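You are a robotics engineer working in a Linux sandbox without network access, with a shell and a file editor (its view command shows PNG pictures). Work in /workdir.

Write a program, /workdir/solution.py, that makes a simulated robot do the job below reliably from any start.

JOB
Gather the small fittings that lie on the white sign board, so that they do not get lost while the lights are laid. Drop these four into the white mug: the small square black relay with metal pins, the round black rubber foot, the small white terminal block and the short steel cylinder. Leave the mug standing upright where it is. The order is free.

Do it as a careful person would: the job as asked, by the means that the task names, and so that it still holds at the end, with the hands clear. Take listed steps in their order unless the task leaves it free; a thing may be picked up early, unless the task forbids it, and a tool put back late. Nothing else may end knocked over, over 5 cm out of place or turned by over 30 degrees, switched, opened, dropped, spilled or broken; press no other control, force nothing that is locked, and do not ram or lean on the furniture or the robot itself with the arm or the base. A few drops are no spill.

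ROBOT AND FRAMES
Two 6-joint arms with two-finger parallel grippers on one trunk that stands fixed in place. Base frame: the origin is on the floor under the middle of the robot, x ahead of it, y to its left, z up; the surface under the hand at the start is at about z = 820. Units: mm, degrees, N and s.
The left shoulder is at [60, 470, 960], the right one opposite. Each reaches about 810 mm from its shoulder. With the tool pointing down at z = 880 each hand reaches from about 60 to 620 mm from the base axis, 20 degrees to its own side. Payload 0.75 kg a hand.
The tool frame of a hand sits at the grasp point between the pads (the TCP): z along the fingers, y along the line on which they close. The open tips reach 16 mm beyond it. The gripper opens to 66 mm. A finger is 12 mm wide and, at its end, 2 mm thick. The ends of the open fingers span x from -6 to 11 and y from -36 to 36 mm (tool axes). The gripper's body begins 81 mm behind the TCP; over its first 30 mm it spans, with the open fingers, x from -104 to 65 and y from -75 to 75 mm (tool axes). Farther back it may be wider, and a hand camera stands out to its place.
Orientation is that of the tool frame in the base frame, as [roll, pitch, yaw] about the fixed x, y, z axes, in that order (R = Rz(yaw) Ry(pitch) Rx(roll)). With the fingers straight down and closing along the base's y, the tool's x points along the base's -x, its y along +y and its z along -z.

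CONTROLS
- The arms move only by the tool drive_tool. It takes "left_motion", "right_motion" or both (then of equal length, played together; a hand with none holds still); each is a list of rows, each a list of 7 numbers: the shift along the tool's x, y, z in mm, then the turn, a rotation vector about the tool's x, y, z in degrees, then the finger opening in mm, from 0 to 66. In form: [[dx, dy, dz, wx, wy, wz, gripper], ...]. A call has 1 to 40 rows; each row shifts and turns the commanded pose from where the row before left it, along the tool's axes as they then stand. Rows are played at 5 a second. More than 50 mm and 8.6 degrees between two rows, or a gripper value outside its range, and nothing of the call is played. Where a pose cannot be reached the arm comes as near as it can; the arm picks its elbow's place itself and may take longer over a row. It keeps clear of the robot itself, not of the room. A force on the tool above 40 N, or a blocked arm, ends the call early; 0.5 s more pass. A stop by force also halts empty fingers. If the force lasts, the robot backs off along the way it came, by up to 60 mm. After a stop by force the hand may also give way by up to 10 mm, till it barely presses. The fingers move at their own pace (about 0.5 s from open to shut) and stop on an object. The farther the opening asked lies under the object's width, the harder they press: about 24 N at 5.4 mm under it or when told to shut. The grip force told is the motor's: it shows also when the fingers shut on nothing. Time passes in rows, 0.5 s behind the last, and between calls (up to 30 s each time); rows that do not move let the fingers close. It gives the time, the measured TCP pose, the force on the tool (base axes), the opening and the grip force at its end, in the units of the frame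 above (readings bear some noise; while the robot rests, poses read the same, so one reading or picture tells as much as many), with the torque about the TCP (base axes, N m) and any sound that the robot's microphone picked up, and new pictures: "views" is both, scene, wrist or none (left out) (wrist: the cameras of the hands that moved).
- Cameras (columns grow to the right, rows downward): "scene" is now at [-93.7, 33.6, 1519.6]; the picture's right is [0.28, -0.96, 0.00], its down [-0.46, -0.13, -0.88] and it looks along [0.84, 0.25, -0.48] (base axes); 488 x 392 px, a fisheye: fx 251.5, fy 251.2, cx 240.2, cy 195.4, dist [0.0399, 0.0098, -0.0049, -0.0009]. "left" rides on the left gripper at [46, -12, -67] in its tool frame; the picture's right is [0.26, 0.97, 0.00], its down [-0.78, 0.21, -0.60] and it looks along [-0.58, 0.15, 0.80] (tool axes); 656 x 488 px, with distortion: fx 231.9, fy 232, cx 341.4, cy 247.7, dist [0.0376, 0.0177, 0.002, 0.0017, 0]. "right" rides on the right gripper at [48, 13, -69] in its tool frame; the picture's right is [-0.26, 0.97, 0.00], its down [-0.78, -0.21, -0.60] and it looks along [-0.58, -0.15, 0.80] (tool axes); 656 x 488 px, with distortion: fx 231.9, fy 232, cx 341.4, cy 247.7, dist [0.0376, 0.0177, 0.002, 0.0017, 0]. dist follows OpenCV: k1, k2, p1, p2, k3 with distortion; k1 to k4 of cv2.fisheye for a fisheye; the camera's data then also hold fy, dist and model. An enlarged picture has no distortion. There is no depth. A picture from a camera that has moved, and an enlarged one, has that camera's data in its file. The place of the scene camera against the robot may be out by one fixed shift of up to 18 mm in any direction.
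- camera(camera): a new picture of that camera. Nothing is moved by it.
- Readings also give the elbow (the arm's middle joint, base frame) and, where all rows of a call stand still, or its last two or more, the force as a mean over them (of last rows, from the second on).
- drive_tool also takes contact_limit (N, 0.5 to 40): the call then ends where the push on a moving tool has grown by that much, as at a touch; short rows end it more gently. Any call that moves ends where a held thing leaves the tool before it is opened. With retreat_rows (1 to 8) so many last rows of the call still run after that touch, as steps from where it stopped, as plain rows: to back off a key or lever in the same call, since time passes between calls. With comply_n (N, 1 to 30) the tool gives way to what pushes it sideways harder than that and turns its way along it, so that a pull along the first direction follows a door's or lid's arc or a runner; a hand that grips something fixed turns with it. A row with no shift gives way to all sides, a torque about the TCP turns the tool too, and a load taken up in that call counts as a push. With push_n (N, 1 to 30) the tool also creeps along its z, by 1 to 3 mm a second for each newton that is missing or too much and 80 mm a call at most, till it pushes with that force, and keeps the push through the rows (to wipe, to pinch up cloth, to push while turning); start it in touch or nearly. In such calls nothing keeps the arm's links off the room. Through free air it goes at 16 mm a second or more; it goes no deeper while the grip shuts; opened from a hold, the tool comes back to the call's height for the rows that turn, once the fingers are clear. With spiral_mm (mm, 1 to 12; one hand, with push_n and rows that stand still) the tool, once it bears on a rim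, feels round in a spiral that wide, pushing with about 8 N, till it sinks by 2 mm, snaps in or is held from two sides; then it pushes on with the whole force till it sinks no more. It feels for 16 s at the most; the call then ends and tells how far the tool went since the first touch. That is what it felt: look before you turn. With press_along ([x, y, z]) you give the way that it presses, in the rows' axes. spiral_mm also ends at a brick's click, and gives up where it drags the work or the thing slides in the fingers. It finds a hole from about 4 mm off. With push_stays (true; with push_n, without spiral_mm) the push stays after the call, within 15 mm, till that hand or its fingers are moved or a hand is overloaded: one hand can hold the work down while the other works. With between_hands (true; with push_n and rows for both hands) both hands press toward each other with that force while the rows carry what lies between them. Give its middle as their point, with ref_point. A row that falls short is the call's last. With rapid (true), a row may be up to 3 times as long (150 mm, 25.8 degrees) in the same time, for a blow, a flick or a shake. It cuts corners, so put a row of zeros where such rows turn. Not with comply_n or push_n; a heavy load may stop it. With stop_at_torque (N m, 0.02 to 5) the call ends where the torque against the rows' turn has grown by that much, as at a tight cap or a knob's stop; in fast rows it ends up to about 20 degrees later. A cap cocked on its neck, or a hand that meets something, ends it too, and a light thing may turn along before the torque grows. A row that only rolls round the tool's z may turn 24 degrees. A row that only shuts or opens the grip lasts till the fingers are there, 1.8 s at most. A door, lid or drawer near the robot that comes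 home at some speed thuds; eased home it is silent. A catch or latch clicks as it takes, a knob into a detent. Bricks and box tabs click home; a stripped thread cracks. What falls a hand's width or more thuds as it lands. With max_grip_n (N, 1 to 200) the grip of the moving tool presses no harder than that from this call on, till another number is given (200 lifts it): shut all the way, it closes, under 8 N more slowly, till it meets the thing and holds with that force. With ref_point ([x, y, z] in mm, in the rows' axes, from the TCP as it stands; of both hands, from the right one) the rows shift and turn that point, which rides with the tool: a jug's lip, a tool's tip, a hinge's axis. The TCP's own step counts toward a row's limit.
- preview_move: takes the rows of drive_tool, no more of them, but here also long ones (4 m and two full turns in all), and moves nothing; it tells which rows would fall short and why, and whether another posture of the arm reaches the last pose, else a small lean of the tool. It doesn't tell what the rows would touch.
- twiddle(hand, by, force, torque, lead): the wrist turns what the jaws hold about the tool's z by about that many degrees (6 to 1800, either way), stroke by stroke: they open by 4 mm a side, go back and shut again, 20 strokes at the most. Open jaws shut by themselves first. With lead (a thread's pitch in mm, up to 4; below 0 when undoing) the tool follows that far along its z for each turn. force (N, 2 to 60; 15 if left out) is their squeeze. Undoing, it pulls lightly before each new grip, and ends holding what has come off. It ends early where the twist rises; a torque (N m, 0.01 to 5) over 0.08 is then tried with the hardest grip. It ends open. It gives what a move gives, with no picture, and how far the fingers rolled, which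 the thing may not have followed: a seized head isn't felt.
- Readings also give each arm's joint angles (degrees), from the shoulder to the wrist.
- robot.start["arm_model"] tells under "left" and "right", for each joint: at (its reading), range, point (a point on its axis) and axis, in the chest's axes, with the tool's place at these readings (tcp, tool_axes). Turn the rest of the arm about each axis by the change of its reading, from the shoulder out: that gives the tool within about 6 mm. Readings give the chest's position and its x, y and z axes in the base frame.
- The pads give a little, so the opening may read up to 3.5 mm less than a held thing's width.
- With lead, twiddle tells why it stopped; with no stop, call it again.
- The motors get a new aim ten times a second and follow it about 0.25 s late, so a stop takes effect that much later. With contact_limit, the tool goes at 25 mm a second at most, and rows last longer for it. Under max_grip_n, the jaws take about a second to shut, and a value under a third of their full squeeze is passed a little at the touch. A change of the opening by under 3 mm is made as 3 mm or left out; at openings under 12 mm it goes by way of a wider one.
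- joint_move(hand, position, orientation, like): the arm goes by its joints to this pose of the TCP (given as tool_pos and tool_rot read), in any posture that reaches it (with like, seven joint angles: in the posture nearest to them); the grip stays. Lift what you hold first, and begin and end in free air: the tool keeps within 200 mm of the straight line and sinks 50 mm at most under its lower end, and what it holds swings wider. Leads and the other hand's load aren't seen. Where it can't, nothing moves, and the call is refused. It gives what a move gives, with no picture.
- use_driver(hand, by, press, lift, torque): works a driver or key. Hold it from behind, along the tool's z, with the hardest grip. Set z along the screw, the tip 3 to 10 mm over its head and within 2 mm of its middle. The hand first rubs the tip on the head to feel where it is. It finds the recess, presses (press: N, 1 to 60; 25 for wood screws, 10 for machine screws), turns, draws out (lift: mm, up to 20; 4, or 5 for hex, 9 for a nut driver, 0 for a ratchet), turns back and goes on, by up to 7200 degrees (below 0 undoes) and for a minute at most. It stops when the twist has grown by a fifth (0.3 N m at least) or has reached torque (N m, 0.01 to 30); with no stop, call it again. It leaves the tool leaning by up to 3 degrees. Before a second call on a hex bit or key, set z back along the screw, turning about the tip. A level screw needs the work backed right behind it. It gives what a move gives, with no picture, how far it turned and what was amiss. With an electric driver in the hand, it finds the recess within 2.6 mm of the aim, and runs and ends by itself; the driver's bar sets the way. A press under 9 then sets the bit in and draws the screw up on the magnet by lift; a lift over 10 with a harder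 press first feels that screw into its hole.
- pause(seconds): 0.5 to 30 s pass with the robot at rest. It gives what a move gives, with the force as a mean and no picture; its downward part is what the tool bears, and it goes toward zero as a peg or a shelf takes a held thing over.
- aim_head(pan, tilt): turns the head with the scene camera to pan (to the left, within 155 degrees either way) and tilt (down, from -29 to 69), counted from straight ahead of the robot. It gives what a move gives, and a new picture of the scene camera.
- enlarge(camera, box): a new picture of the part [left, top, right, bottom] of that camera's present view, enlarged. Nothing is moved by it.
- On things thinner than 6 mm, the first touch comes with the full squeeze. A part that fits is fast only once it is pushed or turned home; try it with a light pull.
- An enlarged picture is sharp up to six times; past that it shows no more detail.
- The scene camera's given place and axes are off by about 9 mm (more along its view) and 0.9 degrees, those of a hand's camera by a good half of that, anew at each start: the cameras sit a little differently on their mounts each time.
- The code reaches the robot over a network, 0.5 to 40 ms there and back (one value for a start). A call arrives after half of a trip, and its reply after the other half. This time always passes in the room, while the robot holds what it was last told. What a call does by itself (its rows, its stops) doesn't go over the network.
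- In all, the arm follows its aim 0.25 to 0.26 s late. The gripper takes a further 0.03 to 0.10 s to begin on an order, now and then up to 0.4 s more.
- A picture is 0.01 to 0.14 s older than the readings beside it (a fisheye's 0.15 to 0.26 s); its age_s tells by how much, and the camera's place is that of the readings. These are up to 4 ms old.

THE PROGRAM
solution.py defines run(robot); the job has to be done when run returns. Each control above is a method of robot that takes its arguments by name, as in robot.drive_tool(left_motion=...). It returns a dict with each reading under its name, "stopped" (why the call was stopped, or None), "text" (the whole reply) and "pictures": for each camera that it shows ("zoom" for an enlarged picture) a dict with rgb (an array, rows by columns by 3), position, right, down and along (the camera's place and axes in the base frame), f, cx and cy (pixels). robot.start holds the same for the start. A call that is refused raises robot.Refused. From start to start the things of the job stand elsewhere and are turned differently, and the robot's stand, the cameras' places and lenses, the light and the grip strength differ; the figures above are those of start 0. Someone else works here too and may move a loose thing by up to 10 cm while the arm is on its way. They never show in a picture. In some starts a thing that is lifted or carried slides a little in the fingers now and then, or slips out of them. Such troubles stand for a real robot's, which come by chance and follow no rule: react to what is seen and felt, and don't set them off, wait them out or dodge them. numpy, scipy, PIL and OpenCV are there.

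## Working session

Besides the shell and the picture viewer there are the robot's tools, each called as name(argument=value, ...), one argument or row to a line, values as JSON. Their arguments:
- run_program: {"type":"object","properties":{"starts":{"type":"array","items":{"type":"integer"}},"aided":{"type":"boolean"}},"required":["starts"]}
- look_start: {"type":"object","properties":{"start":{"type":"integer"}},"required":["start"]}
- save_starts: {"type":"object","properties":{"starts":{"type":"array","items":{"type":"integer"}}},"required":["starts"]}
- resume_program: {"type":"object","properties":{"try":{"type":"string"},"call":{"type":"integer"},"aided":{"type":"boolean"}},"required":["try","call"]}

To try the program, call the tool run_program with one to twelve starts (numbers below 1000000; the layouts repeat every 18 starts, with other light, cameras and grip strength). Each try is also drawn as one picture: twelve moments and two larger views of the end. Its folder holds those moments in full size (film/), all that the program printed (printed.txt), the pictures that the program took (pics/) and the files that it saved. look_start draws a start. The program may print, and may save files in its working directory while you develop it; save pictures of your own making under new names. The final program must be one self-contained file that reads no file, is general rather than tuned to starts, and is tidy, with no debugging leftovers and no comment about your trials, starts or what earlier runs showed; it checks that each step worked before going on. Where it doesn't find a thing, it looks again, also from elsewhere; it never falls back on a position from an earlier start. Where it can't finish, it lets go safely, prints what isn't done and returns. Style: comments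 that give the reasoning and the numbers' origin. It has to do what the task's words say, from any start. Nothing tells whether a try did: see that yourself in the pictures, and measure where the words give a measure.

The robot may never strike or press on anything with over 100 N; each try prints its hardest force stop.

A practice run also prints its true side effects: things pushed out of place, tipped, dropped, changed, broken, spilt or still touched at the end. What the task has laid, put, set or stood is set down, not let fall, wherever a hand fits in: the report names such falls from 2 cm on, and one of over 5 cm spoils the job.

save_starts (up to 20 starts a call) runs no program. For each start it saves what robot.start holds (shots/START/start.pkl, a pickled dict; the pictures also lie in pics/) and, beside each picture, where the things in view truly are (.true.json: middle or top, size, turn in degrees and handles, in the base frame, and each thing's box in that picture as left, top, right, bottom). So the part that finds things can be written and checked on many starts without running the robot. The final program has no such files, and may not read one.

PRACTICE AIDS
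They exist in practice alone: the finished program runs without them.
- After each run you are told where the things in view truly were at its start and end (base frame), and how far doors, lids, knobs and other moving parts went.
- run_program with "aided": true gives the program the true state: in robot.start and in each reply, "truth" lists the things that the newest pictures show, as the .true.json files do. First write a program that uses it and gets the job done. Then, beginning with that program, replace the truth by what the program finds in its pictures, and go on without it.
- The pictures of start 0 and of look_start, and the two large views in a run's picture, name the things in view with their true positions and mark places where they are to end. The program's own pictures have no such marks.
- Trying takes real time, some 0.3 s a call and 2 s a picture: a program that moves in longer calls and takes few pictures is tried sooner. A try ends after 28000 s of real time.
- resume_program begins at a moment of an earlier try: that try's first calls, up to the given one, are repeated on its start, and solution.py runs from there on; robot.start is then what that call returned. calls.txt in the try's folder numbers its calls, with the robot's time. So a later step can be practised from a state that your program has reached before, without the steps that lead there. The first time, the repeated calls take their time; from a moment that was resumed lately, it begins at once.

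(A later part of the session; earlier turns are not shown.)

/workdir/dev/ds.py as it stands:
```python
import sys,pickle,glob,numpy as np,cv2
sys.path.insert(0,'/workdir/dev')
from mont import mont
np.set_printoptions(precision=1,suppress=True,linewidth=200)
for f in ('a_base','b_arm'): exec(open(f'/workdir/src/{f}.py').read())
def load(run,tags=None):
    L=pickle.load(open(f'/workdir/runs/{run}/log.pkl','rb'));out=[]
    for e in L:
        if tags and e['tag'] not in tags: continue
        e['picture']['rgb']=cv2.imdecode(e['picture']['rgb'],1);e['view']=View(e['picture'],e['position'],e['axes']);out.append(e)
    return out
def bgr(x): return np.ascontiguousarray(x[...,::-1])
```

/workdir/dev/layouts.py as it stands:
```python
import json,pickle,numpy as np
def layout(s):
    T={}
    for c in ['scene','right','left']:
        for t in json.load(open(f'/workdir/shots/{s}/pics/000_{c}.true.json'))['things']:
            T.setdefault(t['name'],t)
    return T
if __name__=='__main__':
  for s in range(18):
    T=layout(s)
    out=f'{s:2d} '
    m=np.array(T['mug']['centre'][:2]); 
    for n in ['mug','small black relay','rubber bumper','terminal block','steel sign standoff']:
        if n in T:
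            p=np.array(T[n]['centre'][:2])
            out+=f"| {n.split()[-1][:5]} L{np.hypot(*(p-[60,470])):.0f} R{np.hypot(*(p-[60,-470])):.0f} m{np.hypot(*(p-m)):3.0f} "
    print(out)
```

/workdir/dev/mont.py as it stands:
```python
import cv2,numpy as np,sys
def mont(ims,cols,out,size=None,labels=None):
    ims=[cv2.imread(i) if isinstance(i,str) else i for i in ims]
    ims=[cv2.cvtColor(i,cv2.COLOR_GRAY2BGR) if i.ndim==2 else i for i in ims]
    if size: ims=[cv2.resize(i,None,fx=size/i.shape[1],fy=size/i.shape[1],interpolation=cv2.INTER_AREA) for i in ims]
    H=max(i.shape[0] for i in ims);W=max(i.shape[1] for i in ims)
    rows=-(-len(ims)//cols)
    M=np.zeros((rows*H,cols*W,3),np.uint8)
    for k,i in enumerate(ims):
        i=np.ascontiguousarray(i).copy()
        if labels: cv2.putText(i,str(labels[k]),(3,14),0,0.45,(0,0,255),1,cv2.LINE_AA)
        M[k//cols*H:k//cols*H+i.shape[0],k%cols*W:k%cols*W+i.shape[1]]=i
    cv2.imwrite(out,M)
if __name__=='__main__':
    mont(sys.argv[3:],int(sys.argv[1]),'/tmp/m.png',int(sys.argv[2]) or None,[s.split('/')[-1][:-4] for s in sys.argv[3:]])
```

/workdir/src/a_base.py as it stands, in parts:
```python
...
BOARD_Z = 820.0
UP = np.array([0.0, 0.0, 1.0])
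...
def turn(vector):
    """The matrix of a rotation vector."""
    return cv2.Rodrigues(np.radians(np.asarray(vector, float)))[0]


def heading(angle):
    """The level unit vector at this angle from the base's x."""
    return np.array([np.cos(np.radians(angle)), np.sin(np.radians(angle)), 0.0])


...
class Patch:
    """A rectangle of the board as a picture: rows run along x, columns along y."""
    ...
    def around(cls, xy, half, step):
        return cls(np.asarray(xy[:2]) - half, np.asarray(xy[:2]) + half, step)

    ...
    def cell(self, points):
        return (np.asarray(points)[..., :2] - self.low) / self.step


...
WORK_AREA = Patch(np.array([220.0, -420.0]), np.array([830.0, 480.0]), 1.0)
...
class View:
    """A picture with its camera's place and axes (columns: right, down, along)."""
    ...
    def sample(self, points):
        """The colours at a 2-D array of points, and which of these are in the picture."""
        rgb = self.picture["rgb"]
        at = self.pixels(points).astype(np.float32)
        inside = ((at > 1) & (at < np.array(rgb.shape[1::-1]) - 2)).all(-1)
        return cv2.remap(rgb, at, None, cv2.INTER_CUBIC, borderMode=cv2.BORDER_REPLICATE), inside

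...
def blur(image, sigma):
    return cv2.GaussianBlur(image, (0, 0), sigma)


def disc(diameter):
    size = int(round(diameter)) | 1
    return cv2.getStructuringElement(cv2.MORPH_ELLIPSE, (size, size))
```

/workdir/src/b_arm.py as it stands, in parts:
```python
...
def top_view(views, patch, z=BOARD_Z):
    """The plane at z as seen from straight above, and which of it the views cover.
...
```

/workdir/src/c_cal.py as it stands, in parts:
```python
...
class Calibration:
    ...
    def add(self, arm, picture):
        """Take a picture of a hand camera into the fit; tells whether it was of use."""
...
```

View /tmp/m.png

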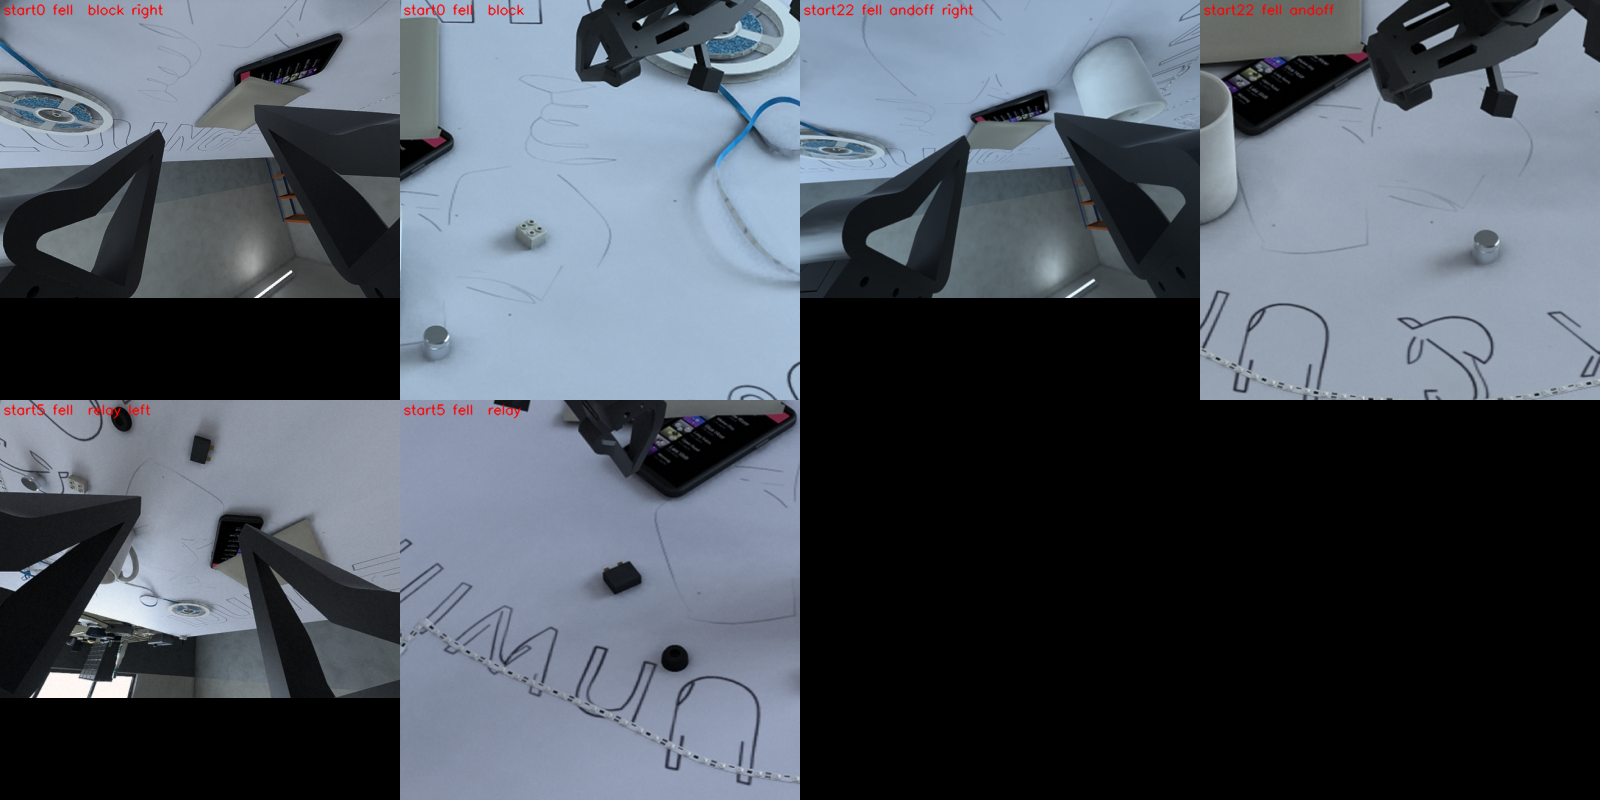

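```bash
cd /workdir; python3 - <<'E'
import sys; sys.path.insert(0,'/workdir/dev')
from layouts import layout
from collections import Counter
C=Counter();S={}
for s in range(18):
    for n,t in layout(s).items():
        C[n]+=1
        if 'size' in t and 'centre' in t: S.setdefault(n,[]).append(t['centre']+t['size'])
        elif s==0: print(str(t)[:300])
import numpy as np
for n in C:
    if n in S: a=np.array(S[n]);print(n,C[n],a.min(0),a.max(0))
    else: print(n,C[n])
E
cat > /tmp/v5.py <<'E'
import sys; sys.path.insert(0,'/workdir/dev')
from ds import *
ims=[];lab=[]
for run in sys.argv[1:]:
    E=load(run,['survey']);views=[e['view'] for e in E];T=E[0]['truth']
    rgb,_=top_view(views,WORK_AREA)
    ims.append(bgr(rgb[::-1,::-1]));lab.append(run[4:])
mont(ims,2,'/tmp/m.png',None,lab)
E
python3 /tmp/v5.py 006_start19 006_start32 006_start5 006_start15
```

```text
{'name': 'curled blue liner scrap', 'centre': [405.0, -369.0, 834.0], 'corners': [[438.0, -442.0, 837.0], [426.0, -329.0, 829.0], [360.0, -350.0, 831.0], [435.0, -442.0, 838.0]], 'top_z': 852.0, 'own_corners': [[438.0, -442.0, 837.0], [435.0, -339.0, 829.0], [439.0, -337.0, 827.0], [438.0, -437.0, 8
mug 18 [ 434. -125.  867.  116.   78.   95.] [596. 217. 867. 116.  78.  95.]
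terminal block 18 [ 427. -168.  826.   20.   17.   12.] [678.  20. 826.  20.  17.  12.]
steel sign standoff 17 [ 361. -228.  829.   19.   19.   19.] [607.  95. 829.  19.  19.  19.]
curled blue liner scrap 15
small black relay 16 [360.  45. 824.  19.  24.   9.] [574. 326. 825.  19.  24.   9.]
rubber bumper 16 [415.  42. 824.  20.  20.   9.] [674. 326. 824.  20.  20.   9.]
self-adhesive light strip 11
blue backing liner 11
```

View /tmp/m.png

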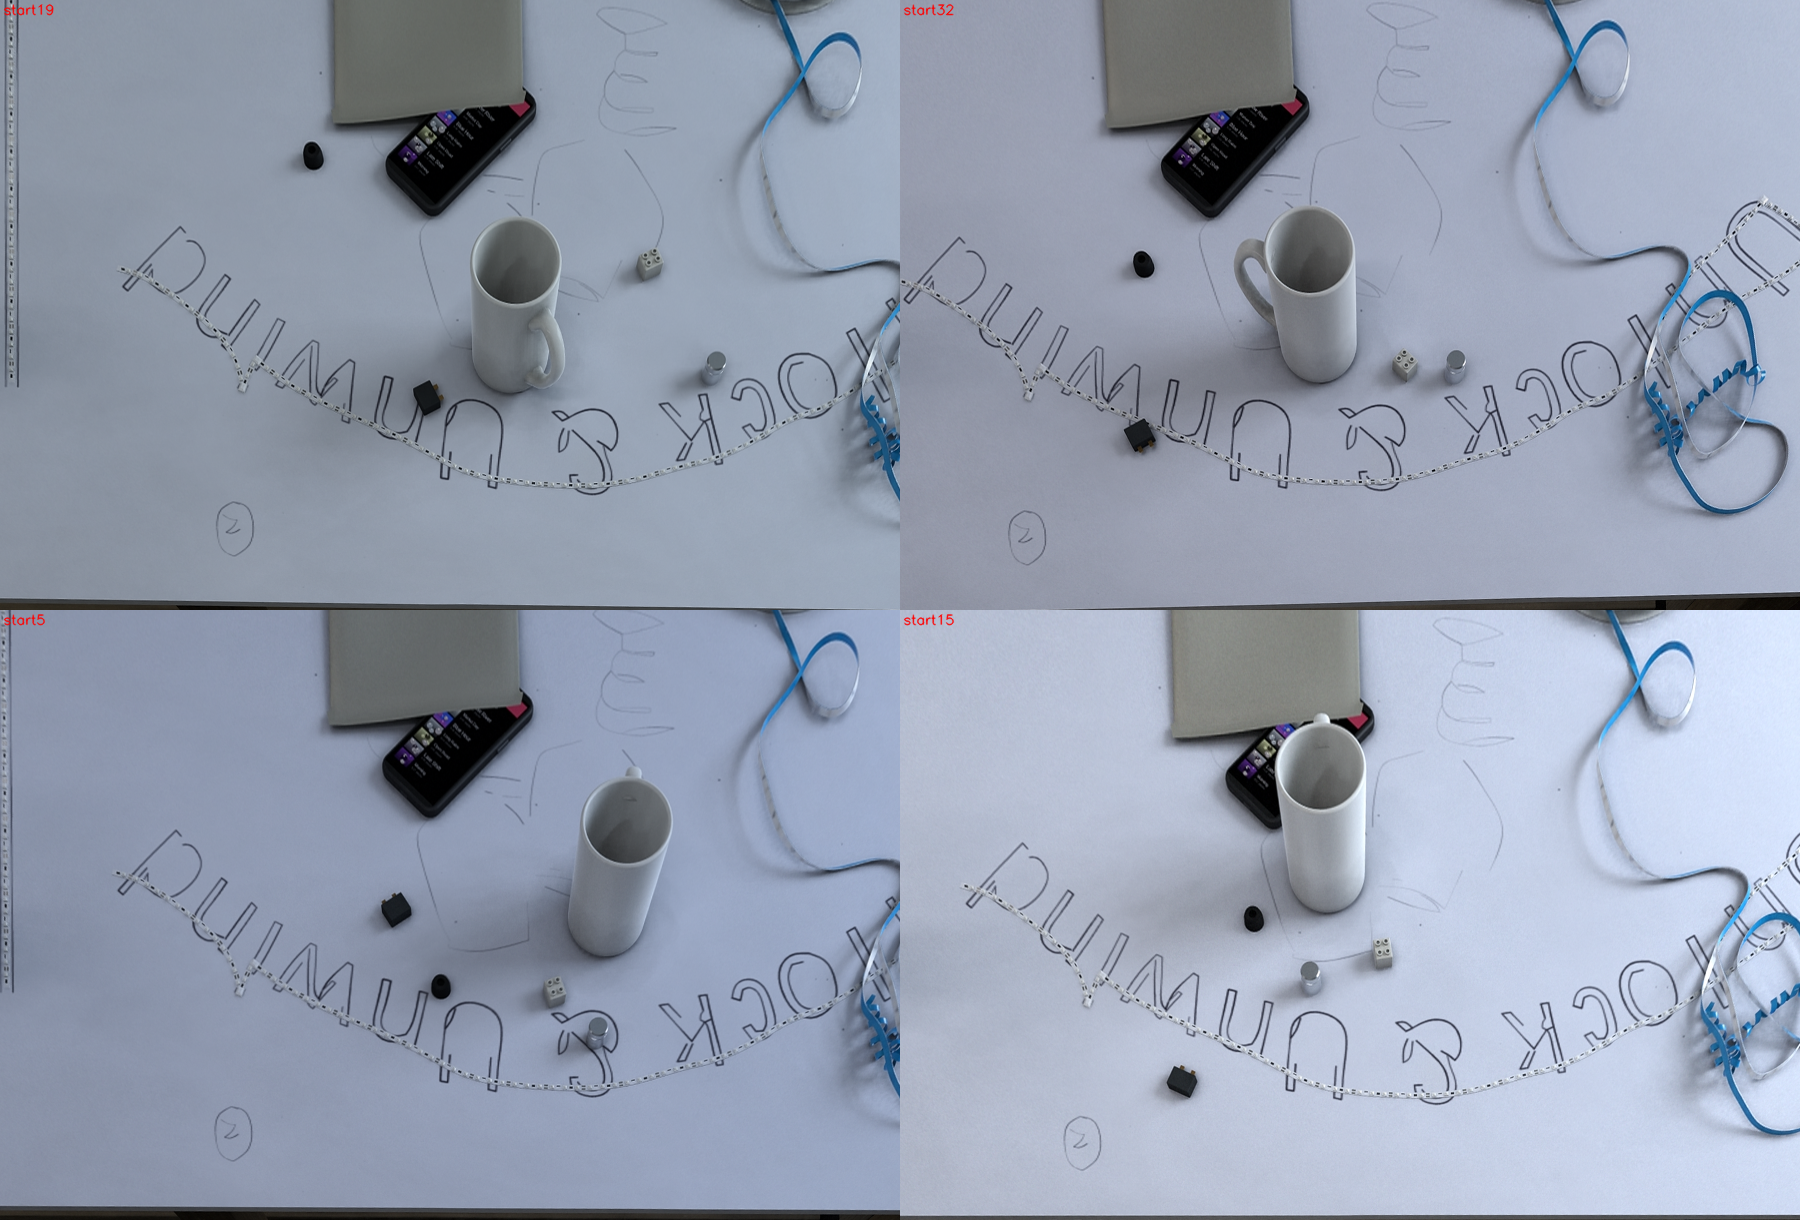

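```bash
cd /workdir; cat > /tmp/v6.py <<'E'
import sys; sys.path.insert(0,'/workdir/dev')
from ds import *
ims=[];lab=[]
for run in ['004_start2','006_start19','006_start32','006_start0','006_start22','006_start5','006_start24','006_start12','006_start15']:
    E=load(run,['survey','cal']);T=E[0]['truth'];m=T['mug'];hy=m['yaw'];c=np.array(m['centre'][:2])-19*heading(hy)[:2]
    a,b=np.meshgrid(np.arange(-50,95,.5),np.arange(925,810,-.5))
    P=np.r_[c,0]+a[...,None]*heading(hy)+b[...,None]*UP
    best=[]
    for e in E:
        v=e['view'];rgb,ins=v.sample(P)
        d=v.position-np.r_[c,870];d/=np.linalg.norm(d)
        if ins[:,120:].mean()>.97: best.append((abs(d@heading(hy+90)),e['tag'],rgb))
    best.sort(key=lambda t:-t[0])
    for s,tag,rgb in best[:2]:
        im=bgr(rgb)
        for x in (39,77): cv2.line(im,(int((x+50)*2),0),(int((x+50)*2),229),(0,255,0),1)
        for z in (820,915): cv2.line(im,(0,(925-z)*2),(289,(925-z)*2),(0,255,0),1)
        ims.append(im);lab.append(f'{run[4:]} {tag} {s:.2f}')
mont(ims,6,'/tmp/m.png',None,lab)
E
python3 /tmp/v6.py
```

```text
(no output)
```

View /tmp/m.png

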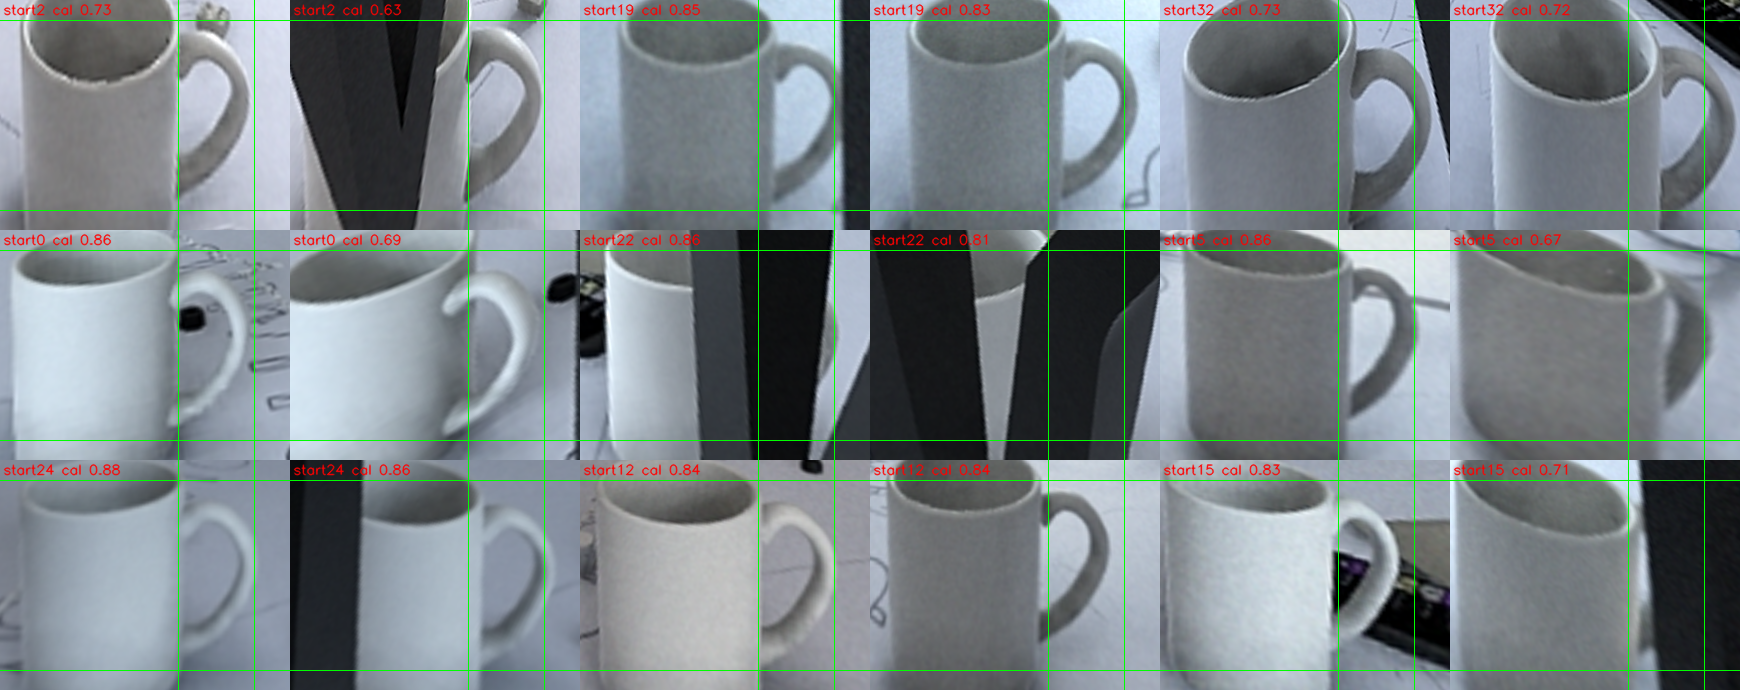

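```bash
cd /workdir; cat > src/d_see.py <<'E'
# -------------------------------------------------------------- perception

class Solid:
    """A surface stretched over rings of corners, kept as short pieces of its edges."""

    def __init__(self, rings):
        onward = np.roll(rings, -1, 1)
        faces = np.cross(onward[1:] - rings[:-1], rings[1:] - onward[:-1])
        faces /= np.linalg.norm(faces, axis=-1, keepdims=True)

        def of_edges(round_rings, between_rings):
            return np.concatenate([np.stack(pair, -2).reshape(-1, 2, 3) for pair in (round_rings, between_rings)])

        ends = of_edges((rings[1:-1], onward[1:-1]), (rings[:-1], rings[1:]))
        sides = of_edges((faces[:-1], faces[1:]), (np.roll(faces, 1, 1), faces))
        bend = np.sum(sides[:, 0] * sides[:, 1], -1)
        counts = np.where(bend < 0.9999, np.ceil(np.linalg.norm(ends[:, 1] - ends[:, 0], axis=1)), 0).astype(int)
        self.pieces = np.concatenate([np.stack([cuts[:-1], cuts[1:]], 1) for cuts in
                                      (np.linspace(*pair, count + 1) for pair, count in zip(ends, counts))])
        self.sides = np.repeat(sides, counts, 0)            # normals of the two faces at each piece
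        self.sharp = np.repeat(bend < 0.5, counts)          # bent by over 60 degrees

    def seen_from(self, eye, xy, yaw, z):
        """The outline and the sharp edges of the solid at a place, cast from the eye onto the plane at z."""
        spin = turn(UP * yaw).T
        way = self.pieces @ spin + np.r_[xy, BOARD_Z] - eye
        facing = (np.sum((self.sides @ spin) * way, -1) < 0).sum(1)
        way = way[(facing == 1) | (facing == 2) & self.sharp]
        return eye[:2] + way[..., :2] * (z - eye[2]) / way[..., 2:]


def circle(count=24):
    return np.array([heading(angle) for angle in np.arange(count) * 360 / count])


def lathe(profile):
    """The rings of a round thing, from (radius, height) pairs."""
    return np.array([circle(48 if profile[1][0] > 20 else 24) * radius + UP * z for radius, z in profile])


def cuboid(x, y, z):
    square = np.array([[1, 1, 0], [-1, 1, 0], [-1, -1, 0], [1, -1, 0]]) * [x / 2, y / 2, 0]
    return np.array([square * 0, square, square + UP * z, square * 0 + UP * z])


class Shape(Solid):
    """A fitting in one of the ways in which it can rest on the board."""

    def __init__(self, rings, tip=(0, 0, 0)):
        rings = rings @ turn(tip).T
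        low, high = rings.min((0, 1)), rings.max((0, 1))
        super().__init__(rings - np.r_[(low + high)[:2] / 2, low[2]])
        self.size = high - low
        self.height = self.size[2]
        self.radius = np.linalg.norm(self.pieces[..., :2], axis=-1).max()
        self.is_round = self.radius < self.size[:2].max() / 2 + 0.5
        self.yaws = [0.0] if self.is_round else np.arange(0, 180, 7.5)


def box_shapes(x, y, z):
    return [Shape(cuboid(x, y, z)), Shape(cuboid(x, z, y)), Shape(cuboid(z, y, x))]


FOOT = lathe([(0, 0), (9.7, 0), (9.5, 4), (7.5, 9), (0, 9)])
CYLINDER = lathe([(0, 0), (9.3, 0), (9.3, 18.5), (0, 18.5)])
FITTINGS = {
    "relay": box_shapes(18.5, 23.5, 9),
    "rubber foot": [Shape(FOOT), Shape(FOOT, (180, 0, 0)), Shape(FOOT, (0, 90, 0))],
    "terminal block": box_shapes(19.5, 16.5, 12),
    "steel cylinder": [Shape(CYLINDER), Shape(CYLINDER, (0, 90, 0))],
}


def shade_and_warmth(rgb):
    """Logarithms of brightness and of red over blue: their differences don't depend on exposure."""
    level = np.log(rgb.astype(np.float32) + 8)
    return np.dstack([level.mean(-1), level[..., 0] - level[..., 2]])


class EdgeMap:
    """The edges that a view shows on a patch of a level plane."""

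    def __init__(self, views, patch, z, sigma=0.7, tau=0.03, k=2.0):
        self.eye, self.patch, self.z = views[0].position, patch, z
        self.rgb, self.inside = top_view(views, patch, z)
        self.tones = shade_and_warmth(self.rgb)
        down, across = np.gradient(blur(self.tones * np.float32([1, k]), sigma / patch.step), patch.step, axis=(0, 1))
        slope = ((down + 1j * across) ** 2).sum(-1)
        slope *= cv2.erode(self.inside.astype(np.uint8), disc(4 * sigma / patch.step + 2)) / ((down ** 2 + across ** 2).sum(-1) + tau ** 2)
        self.field = -np.dstack([slope.real, slope.imag]).astype(np.float32)

    def fit(self, solid, yaws, xy, search):
        """For each yaw, the best score within `search` of xy, and where it is."""
        reach = int(search / self.patch.step)
        field = self.field
        results = []
        for yaw in yaws:
            cells = self.patch.cell(solid.seen_from(self.eye, xy, yaw, self.z))
            run = (cells[:, 1] - cells[:, 0]) @ [1, 1j]
            weight = run ** 2 / (np.abs(run) + 1e-9) / np.abs(run).sum()
            at = cells.mean(1).round().astype(int)
            low, high = at.min(0), at.max(0) + 1
            stencil = np.zeros((*(high - low), 2), np.float32)
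            np.add.at(stencil, tuple((at - low).T), np.c_[weight.real, weight.imag])
            rows, cols = (np.clip(np.arange(a - reach, b + reach), 0, n - 1) for a, b, n in zip(low, high, field.shape))
            scores = cv2.matchTemplate(field[rows[:, None], cols], stencil, cv2.TM_CCORR)
            best = np.unravel_index(scores.argmax(), scores.shape)
            shift = (np.array(best) - reach) * self.patch.step
            results.append((scores[best], xy + shift * (self.eye[2] - BOARD_Z - solid.pieces[..., 2].mean()) / (self.eye[2] - self.z), yaw))
        return results
E
cat > dev/ds.py <<'E'
import sys,pickle,glob,time,numpy as np,cv2
sys.path.insert(0,'/workdir/dev')
from mont import mont
np.set_printoptions(precision=2,suppress=True,linewidth=200)
for f in ('a_base','b_arm','d_see'): exec(open(f'/workdir/src/{f}.py').read())
def load(run,tags=None):
    L=pickle.load(open(f'/workdir/runs/{run}/log.pkl','rb'));out=[]
    for e in L:
        if tags and e['tag'] not in tags: continue
        e['picture']['rgb']=cv2.imdecode(e['picture']['rgb'],1);e['view']=View(e['picture'],e['position'],e['axes']);out.append(e)
    return out
def bgr(x): return np.ascontiguousarray(x[...,::-1])
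RUNS=['004_start2','006_start19','006_start32','006_start0','006_start22','006_start5','006_start24','006_start12','006_start15']
TN={'small black relay':'relay','rubber bumper':'rubber foot','terminal block':'terminal block','steel sign standoff':'steel cylinder'}
def draw(em,solid,xy,yaw,im=None,k=1,col=(0,255,0)):
    if im is None: im=cv2.resize(bgr(em.rgb),None,fx=k,fy=k,interpolation=cv2.INTER_CUBIC)
    for p in em.patch.cell(solid.seen_from(em.eye,xy,yaw,em.z)).mean(1):
        cv2.circle(im,(int(round((p[1]+.5)*k-.5)),int(round((p[0]+.5)*k-.5))),0,col,-1)
    return im
E
cat > /tmp/t1.py <<'E'
import sys; sys.path.insert(0,'/workdir/dev')
from ds import *
ims=[];lab=[]
for run in RUNS:
    E=load(run,['survey',sys.argv[1]]);T=E[0]['truth']
    for n,name in TN.items():
        if sys.argv[1]=='survey':
            if n not in T: continue
            views=[e['view'] for e in E];c=np.array(T[n]['centre'][:2])
        else:
            ee=[e for e in E if e.get('name')==n]
            if not ee: continue
            views=[ee[0]['view']];c=np.array(ee[0]['truth'][n]['centre'][:2])
        t0=time.time()
        em=EdgeMap(views,Patch.around(c,45,.5),BOARD_Z+8)
        res={(nm,i):max(em.fit(s,s.yaws,c,16),key=lambda r:r[0]) for nm,S in FITTINGS.items() for i,s in enumerate(S)}
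        print(run[4:].ljust(8),name[:8].ljust(8),' | '.join(' '.join(f'{res[nm,i][0]:.2f}' for i in range(len(S))) for nm,S in FITTINGS.items()),res[name,0][1]-c,round(time.time()-t0,2))
        r=res[name,0];ims.append(draw(em,FITTINGS[name][0],r[1],r[2],k=2)[80:-80,80:-80]);lab.append(f'{r[0]:.2f}')
mont(ims,8,'/tmp/m.png',None,lab)
E
python3 /tmp/t1.py survey
```

```text
start2   relay    0.39 0.44 0.46 | 0.33 0.34 0.55 | 0.36 0.39 0.42 | 0.32 0.50 [ 1.51 -0.5 ] 0.66
start2   rubber f 0.42 0.41 0.31 | 0.93 0.71 0.77 | 0.45 0.41 0.41 | 0.49 0.55 [ 2.01 -1.51] 0.59
start2   terminal 0.50 0.42 0.39 | 0.45 0.53 0.48 | 0.66 0.42 0.49 | 0.49 0.55 [2.01 0.5 ] 0.58
start2   steel cy 0.38 0.35 0.29 | 0.55 0.64 0.59 | 0.41 0.38 0.38 | 0.65 0.58 [0.5 1. ] 0.51
start19  relay    0.75 0.50 0.48 | 0.45 0.47 0.48 | 0.58 0.50 0.54 | 0.41 0.65 [-5.03 -4.52] 0.55
start19  rubber f 0.38 0.41 0.29 | 0.93 0.68 0.88 | 0.43 0.36 0.43 | 0.41 0.55 [-5.03 -9.56] 0.67
start19  terminal 0.49 0.32 0.40 | 0.39 0.48 0.58 | 0.70 0.44 0.33 | 0.33 0.60 [-9.03 -4.51] 0.63
start19  steel cy 0.31 0.31 0.27 | 0.56 0.63 0.51 | 0.38 0.36 0.35 | 0.62 0.50 [-9.48 -2.5 ] 0.63
start32  relay    0.69 0.47 0.60 | 0.40 0.35 0.53 | 0.56 0.48 0.49 | 0.41 0.58 [-8.04  7.54] 0.64
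start32  rubber f 0.41 0.41 0.28 | 0.90 0.71 0.85 | 0.43 0.39 0.39 | 0.38 0.56 [-9.05 11.57] 0.62
start32  terminal 0.47 0.36 0.36 | 0.39 0.49 0.48 | 0.69 0.45 0.37 | 0.41 0.59 [-2.51 11.53] 0.5
start32  steel cy 0.36 0.32 0.24 | 0.60 0.69 0.53 | 0.38 0.36 0.38 | 0.74 0.58 [-1.5  11.98] 0.54
start0   relay    0.71 0.47 0.44 | 0.50 0.52 0.55 | 0.61 0.54 0.54 | 0.52 0.68 [ 1.01 -5.03] 0.47
start0   rubber f 0.43 0.41 0.32 | 0.94 0.76 0.79 | 0.45 0.44 0.42 | 0.51 0.58 [ 2.01 -4.02] 0.42
start0   terminal 0.52 0.40 0.40 | 0.41 0.44 0.44 | 0.67 0.50 0.44 | 0.39 0.60 [-1.5  -2.51] 0.46
start0   steel cy 0.38 0.31 0.30 | 0.58 0.70 0.54 | 0.45 0.40 0.42 | 0.66 0.56 [ 0.  -2.5] 0.58
start22  relay    0.77 0.40 0.61 | 0.38 0.42 0.53 | 0.46 0.41 0.37 | 0.37 0.57 [-0.5 -0.5] 0.44
start22  rubber f 0.39 0.40 0.29 | 0.92 0.74 0.80 | 0.44 0.41 0.39 | 0.46 0.56 [-0.5   1.51] 0.53
start22  terminal 0.59 0.57 0.41 | 0.55 0.53 0.57 | 0.73 0.48 0.61 | 0.63 0.67 [0.  1.5] 0.62
start22  steel cy 0.37 0.34 0.23 | 0.53 0.57 0.55 | 0.41 0.35 0.37 | 0.61 0.58 [-1.5  2.5] 0.59
start5   relay    0.74 0.33 0.46 | 0.39 0.52 0.49 | 0.53 0.46 0.35 | 0.33 0.60 [ 3.02 -5.03] 0.61
start5   rubber f 0.42 0.38 0.34 | 0.93 0.84 0.75 | 0.48 0.45 0.42 | 0.56 0.57 [ 2.51 -3.52] 0.61
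start5   terminal 0.54 0.41 0.41 | 0.48 0.58 0.55 | 0.68 0.44 0.54 | 0.51 0.60 [ 2.01 -3.01] 0.59
start5   steel cy 0.36 0.36 0.37 | 0.54 0.65 0.56 | 0.45 0.40 0.43 | 0.59 0.57 [ 1.5  -2.99] 0.5
start24  relay    0.72 0.35 0.32 | 0.47 0.44 0.53 | 0.59 0.38 0.44 | 0.38 0.57 [ 1.01 -6.03] 0.4
start24  rubber f 0.29 0.41 0.42 | 0.25 0.20 0.49 | 0.26 0.31 0.31 | 0.22 0.29 [-13.58  -5.53] 0.41
start24  terminal 0.47 0.44 0.38 | 0.40 0.48 0.53 | 0.66 0.47 0.38 | 0.37 0.61 [-3.01 -3.51] 0.4
start24  steel cy 0.38 0.33 0.35 | 0.60 0.72 0.52 | 0.43 0.37 0.39 | 0.69 0.57 [-2.99 -3.99] 0.39
start12  relay    0.74 0.38 0.47 | 0.34 0.44 0.55 | 0.53 0.43 0.40 | 0.42 0.52 [-2.51 -8.54] 0.4
start12  rubber f 0.38 0.40 0.29 | 0.90 0.67 0.89 | 0.41 0.36 0.40 | 0.35 0.52 [  1.01 -13.58] 0.43
start12  terminal 0.57 0.50 0.50 | 0.39 0.46 0.48 | 0.70 0.61 0.44 | 0.48 0.70 [-6.02 -7.52] 0.49
start12  steel cy 0.44 0.40 0.45 | 0.60 0.66 0.57 | 0.45 0.42 0.42 | 0.65 0.61 [-2.99 -7.98] 0.46
start15  relay    0.75 0.30 0.33 | 0.39 0.49 0.46 | 0.63 0.43 0.42 | 0.43 0.62 [-6.03 -0.5 ] 0.52
start15  rubber f 0.39 0.39 0.30 | 0.86 0.74 0.81 | 0.40 0.38 0.36 | 0.36 0.53 [-8.55  1.01] 0.64
start15  terminal 0.54 0.53 0.39 | 0.54 0.52 0.54 | 0.72 0.43 0.57 | 0.57 0.59 [-8.02  3.01] 0.58
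start15  steel cy 0.39 0.35 0.25 | 0.58 0.69 0.53 | 0.45 0.40 0.40 | 0.71 0.59 [-7.99  1.5 ] 0.56
```

View /tmp/m.png

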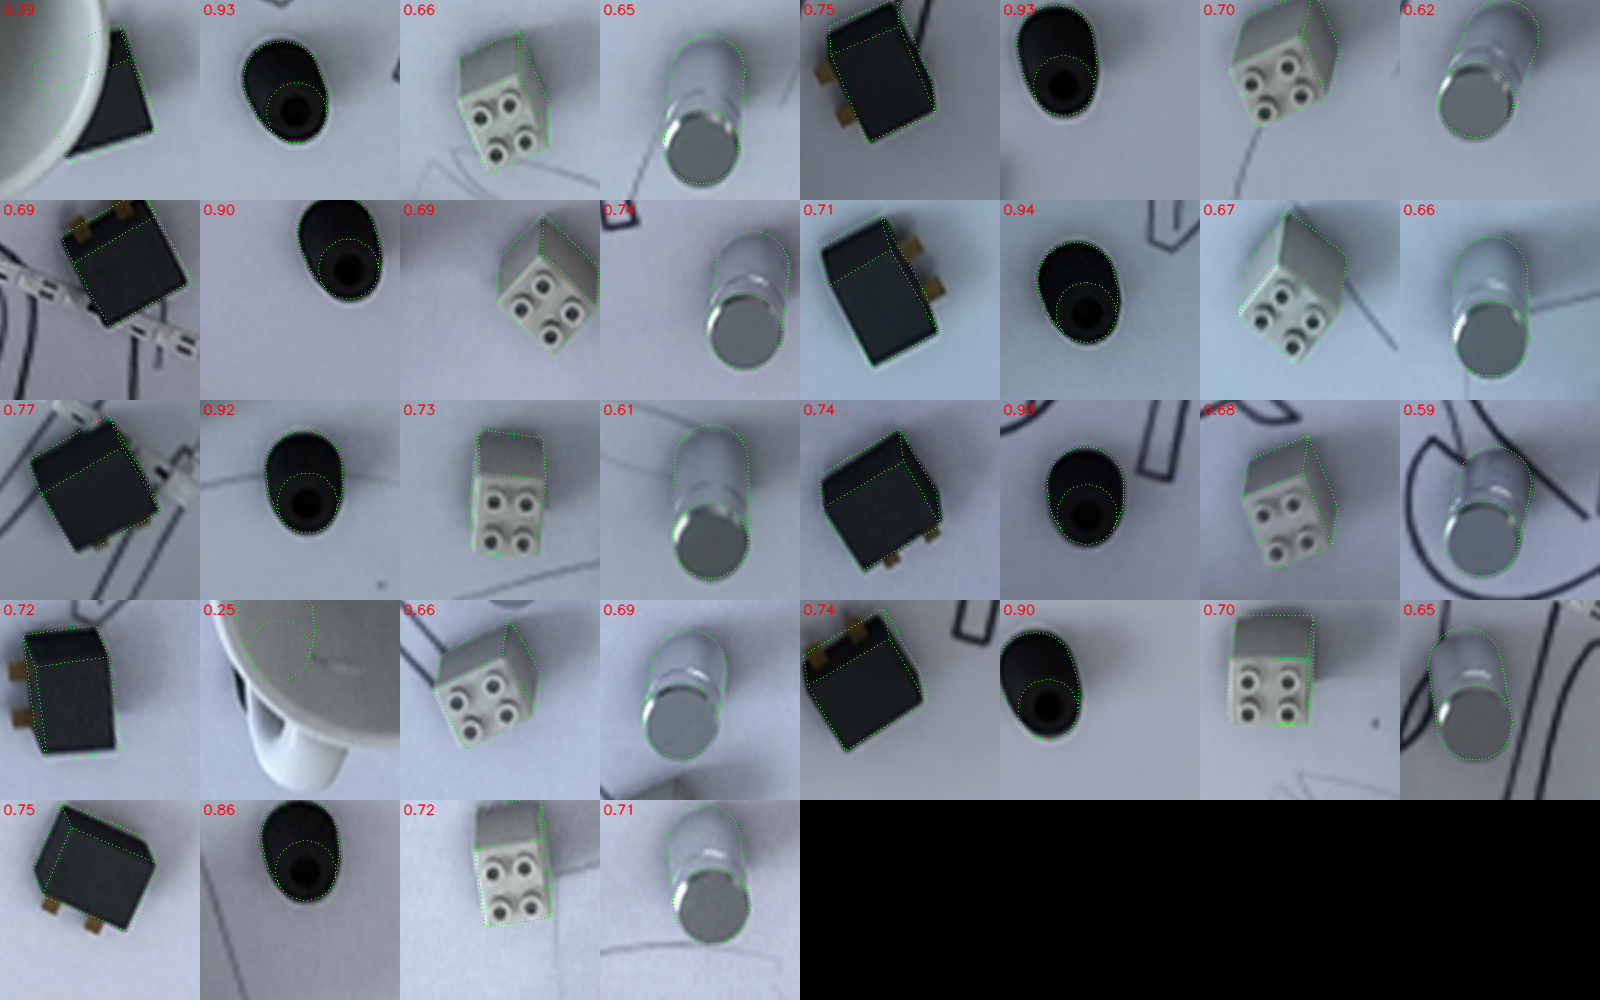

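```bash
cd /workdir; python3 /tmp/t1.py hover; cp /tmp/m.png /tmp/m1.png; python3 /tmp/t1.py high >/dev/null; python3 -c "
import cv2,numpy as np
cv2.imwrite('/tmp/m.png',np.vstack([cv2.imread('/tmp/m1.png'),cv2.imread('/tmp/m.png')]))"
```

```text
start2   relay    0.25 0.22 0.27 | 0.30 0.28 0.38 | 0.29 0.30 0.30 | 0.23 0.37 [ 6.23 -2.08] 0.55
start2   rubber f 0.43 0.42 0.32 | 0.92 0.96 0.68 | 0.51 0.45 0.54 | 0.73 0.54 [ 4.64 -0.52] 0.5
start2   terminal 0.64 0.54 0.38 | 0.50 0.55 0.51 | 0.81 0.42 0.53 | 0.49 0.57 [5.62 1.53] 0.56
start2   steel cy 0.41 0.33 0.30 | 0.57 0.76 0.64 | 0.41 0.39 0.43 | 0.71 0.56 [5.43 1.48] 0.58
start19  relay    0.69 0.35 0.41 | 0.47 0.50 0.54 | 0.53 0.48 0.44 | 0.32 0.58 [-7.35 -3.15] 0.57
start19  rubber f 0.40 0.35 0.29 | 0.91 0.71 0.72 | 0.45 0.31 0.37 | 0.29 0.41 [-3.16 -8.41] 0.52
start19  terminal 0.57 0.53 0.39 | 0.40 0.47 0.53 | 0.76 0.62 0.46 | 0.49 0.82 [-6.11 -6.11] 0.56
start19  steel cy 0.49 0.39 0.34 | 0.70 0.95 0.56 | 0.51 0.37 0.47 | 0.76 0.55 [-8.42 -4.46] 0.51
start32  relay    0.81 0.42 0.39 | 0.37 0.45 0.50 | 0.67 0.48 0.53 | 0.44 0.64 [-9.28  8.25] 0.56
start32  rubber f 0.45 0.39 0.35 | 0.90 0.97 0.69 | 0.48 0.43 0.53 | 0.75 0.55 [-6.73 11.38] 0.58
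start32  terminal 0.57 0.44 0.38 | 0.52 0.48 0.50 | 0.72 0.37 0.45 | 0.45 0.50 [-1.02 11.74] 0.65
start32  steel cy 0.42 0.35 0.30 | 0.70 0.86 0.55 | 0.42 0.37 0.45 | 0.74 0.53 [ 0.99 11.38] 0.61
start0   relay    0.83 0.51 0.46 | 0.38 0.49 0.57 | 0.69 0.54 0.63 | 0.50 0.65 [ 5.15 -2.58] 0.54
start0   rubber f 0.48 0.43 0.37 | 0.85 0.93 0.70 | 0.50 0.42 0.49 | 0.72 0.57 [ 4.13 -3.09] 0.5
start0   terminal 0.58 0.35 0.37 | 0.44 0.48 0.47 | 0.75 0.39 0.40 | 0.38 0.48 [ 1.54 -3.08] 0.52
start0   steel cy 0.42 0.35 0.30 | 0.47 0.66 0.58 | 0.43 0.36 0.42 | 0.68 0.58 [ 1.97 -2.96] 0.56
start22  relay    0.77 0.50 0.49 | 0.45 0.50 0.61 | 0.80 0.56 0.60 | 0.51 0.78 [ 0.52 -1.03] 0.5
start22  rubber f 0.39 0.30 0.32 | 0.92 0.77 0.79 | 0.43 0.33 0.36 | 0.52 0.48 [1.04 1.04] 0.51
start22  terminal 0.57 0.51 0.38 | 0.50 0.53 0.53 | 0.72 0.45 0.55 | 0.49 0.57 [1.53 1.53] 0.52
start22  steel cy 0.36 0.33 0.32 | 0.35 0.50 0.44 | 0.46 0.41 0.41 | 0.58 0.45 [4.92 4.43] 0.56
start5   relay    0.83 0.58 0.47 | 0.38 0.55 0.60 | 0.77 0.59 0.69 | 0.48 0.74 [ 3.62 -5.69] 0.52
start5   rubber f 0.48 0.31 0.32 | 0.90 0.84 0.70 | 0.47 0.44 0.41 | 0.65 0.55 [ 3.13 -2.61] 0.56
start5   terminal 0.62 0.42 0.33 | 0.49 0.55 0.48 | 0.76 0.42 0.51 | 0.48 0.55 [ 3.58 -3.07] 0.67
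start5   steel cy 0.44 0.39 0.43 | 0.59 0.71 0.57 | 0.43 0.45 0.40 | 0.58 0.47 [ 2.47 -3.46] 0.53
start24  relay    0.79 0.45 0.41 | 0.40 0.46 0.65 | 0.69 0.57 0.56 | 0.47 0.67 [ 3.6  -4.12] 0.5
start24  rubber f 0.49 0.44 0.40 | 0.90 0.73 0.79 | 0.54 0.55 0.54 | 0.76 0.62 [ 0.52 -7.84] 0.53
start24  terminal 0.53 0.63 0.34 | 0.36 0.52 0.49 | 0.74 0.53 0.56 | 0.48 0.75 [-1.02 -3.05] 0.49
start24  steel cy 0.39 0.34 0.33 | 0.41 0.66 0.47 | 0.37 0.36 0.42 | 0.62 0.44 [-0.49 -3.95] 0.6
start12  relay    0.80 0.57 0.44 | 0.49 0.51 0.56 | 0.72 0.47 0.67 | 0.50 0.65 [-0.52 -8.82] 0.64
start12  rubber f 0.44 0.34 0.32 | 0.90 0.93 0.74 | 0.47 0.41 0.47 | 0.62 0.53 [  3.63 -13.47] 0.6
start12  terminal 0.60 0.47 0.36 | 0.54 0.53 0.50 | 0.80 0.49 0.62 | 0.48 0.61 [-5.1  -5.61] 0.52
start12  steel cy 0.43 0.36 0.39 | 0.51 0.72 0.60 | 0.42 0.40 0.38 | 0.62 0.54 [-1.48 -7.41] 0.54
start15  relay    0.84 0.54 0.51 | 0.42 0.59 0.53 | 0.79 0.61 0.57 | 0.58 0.74 [-7.21  1.03] 0.5
start15  rubber f 0.44 0.39 0.33 | 0.89 0.93 0.76 | 0.43 0.42 0.42 | 0.60 0.52 [-6.24  1.56] 0.54
start15  terminal 0.51 0.38 0.33 | 0.53 0.53 0.47 | 0.74 0.34 0.43 | 0.37 0.47 [-7.17  1.02] 0.54
start15  steel cy 0.44 0.33 0.29 | 0.64 0.80 0.71 | 0.49 0.33 0.42 | 0.68 0.54 [-6.42  1.48] 0.49
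```

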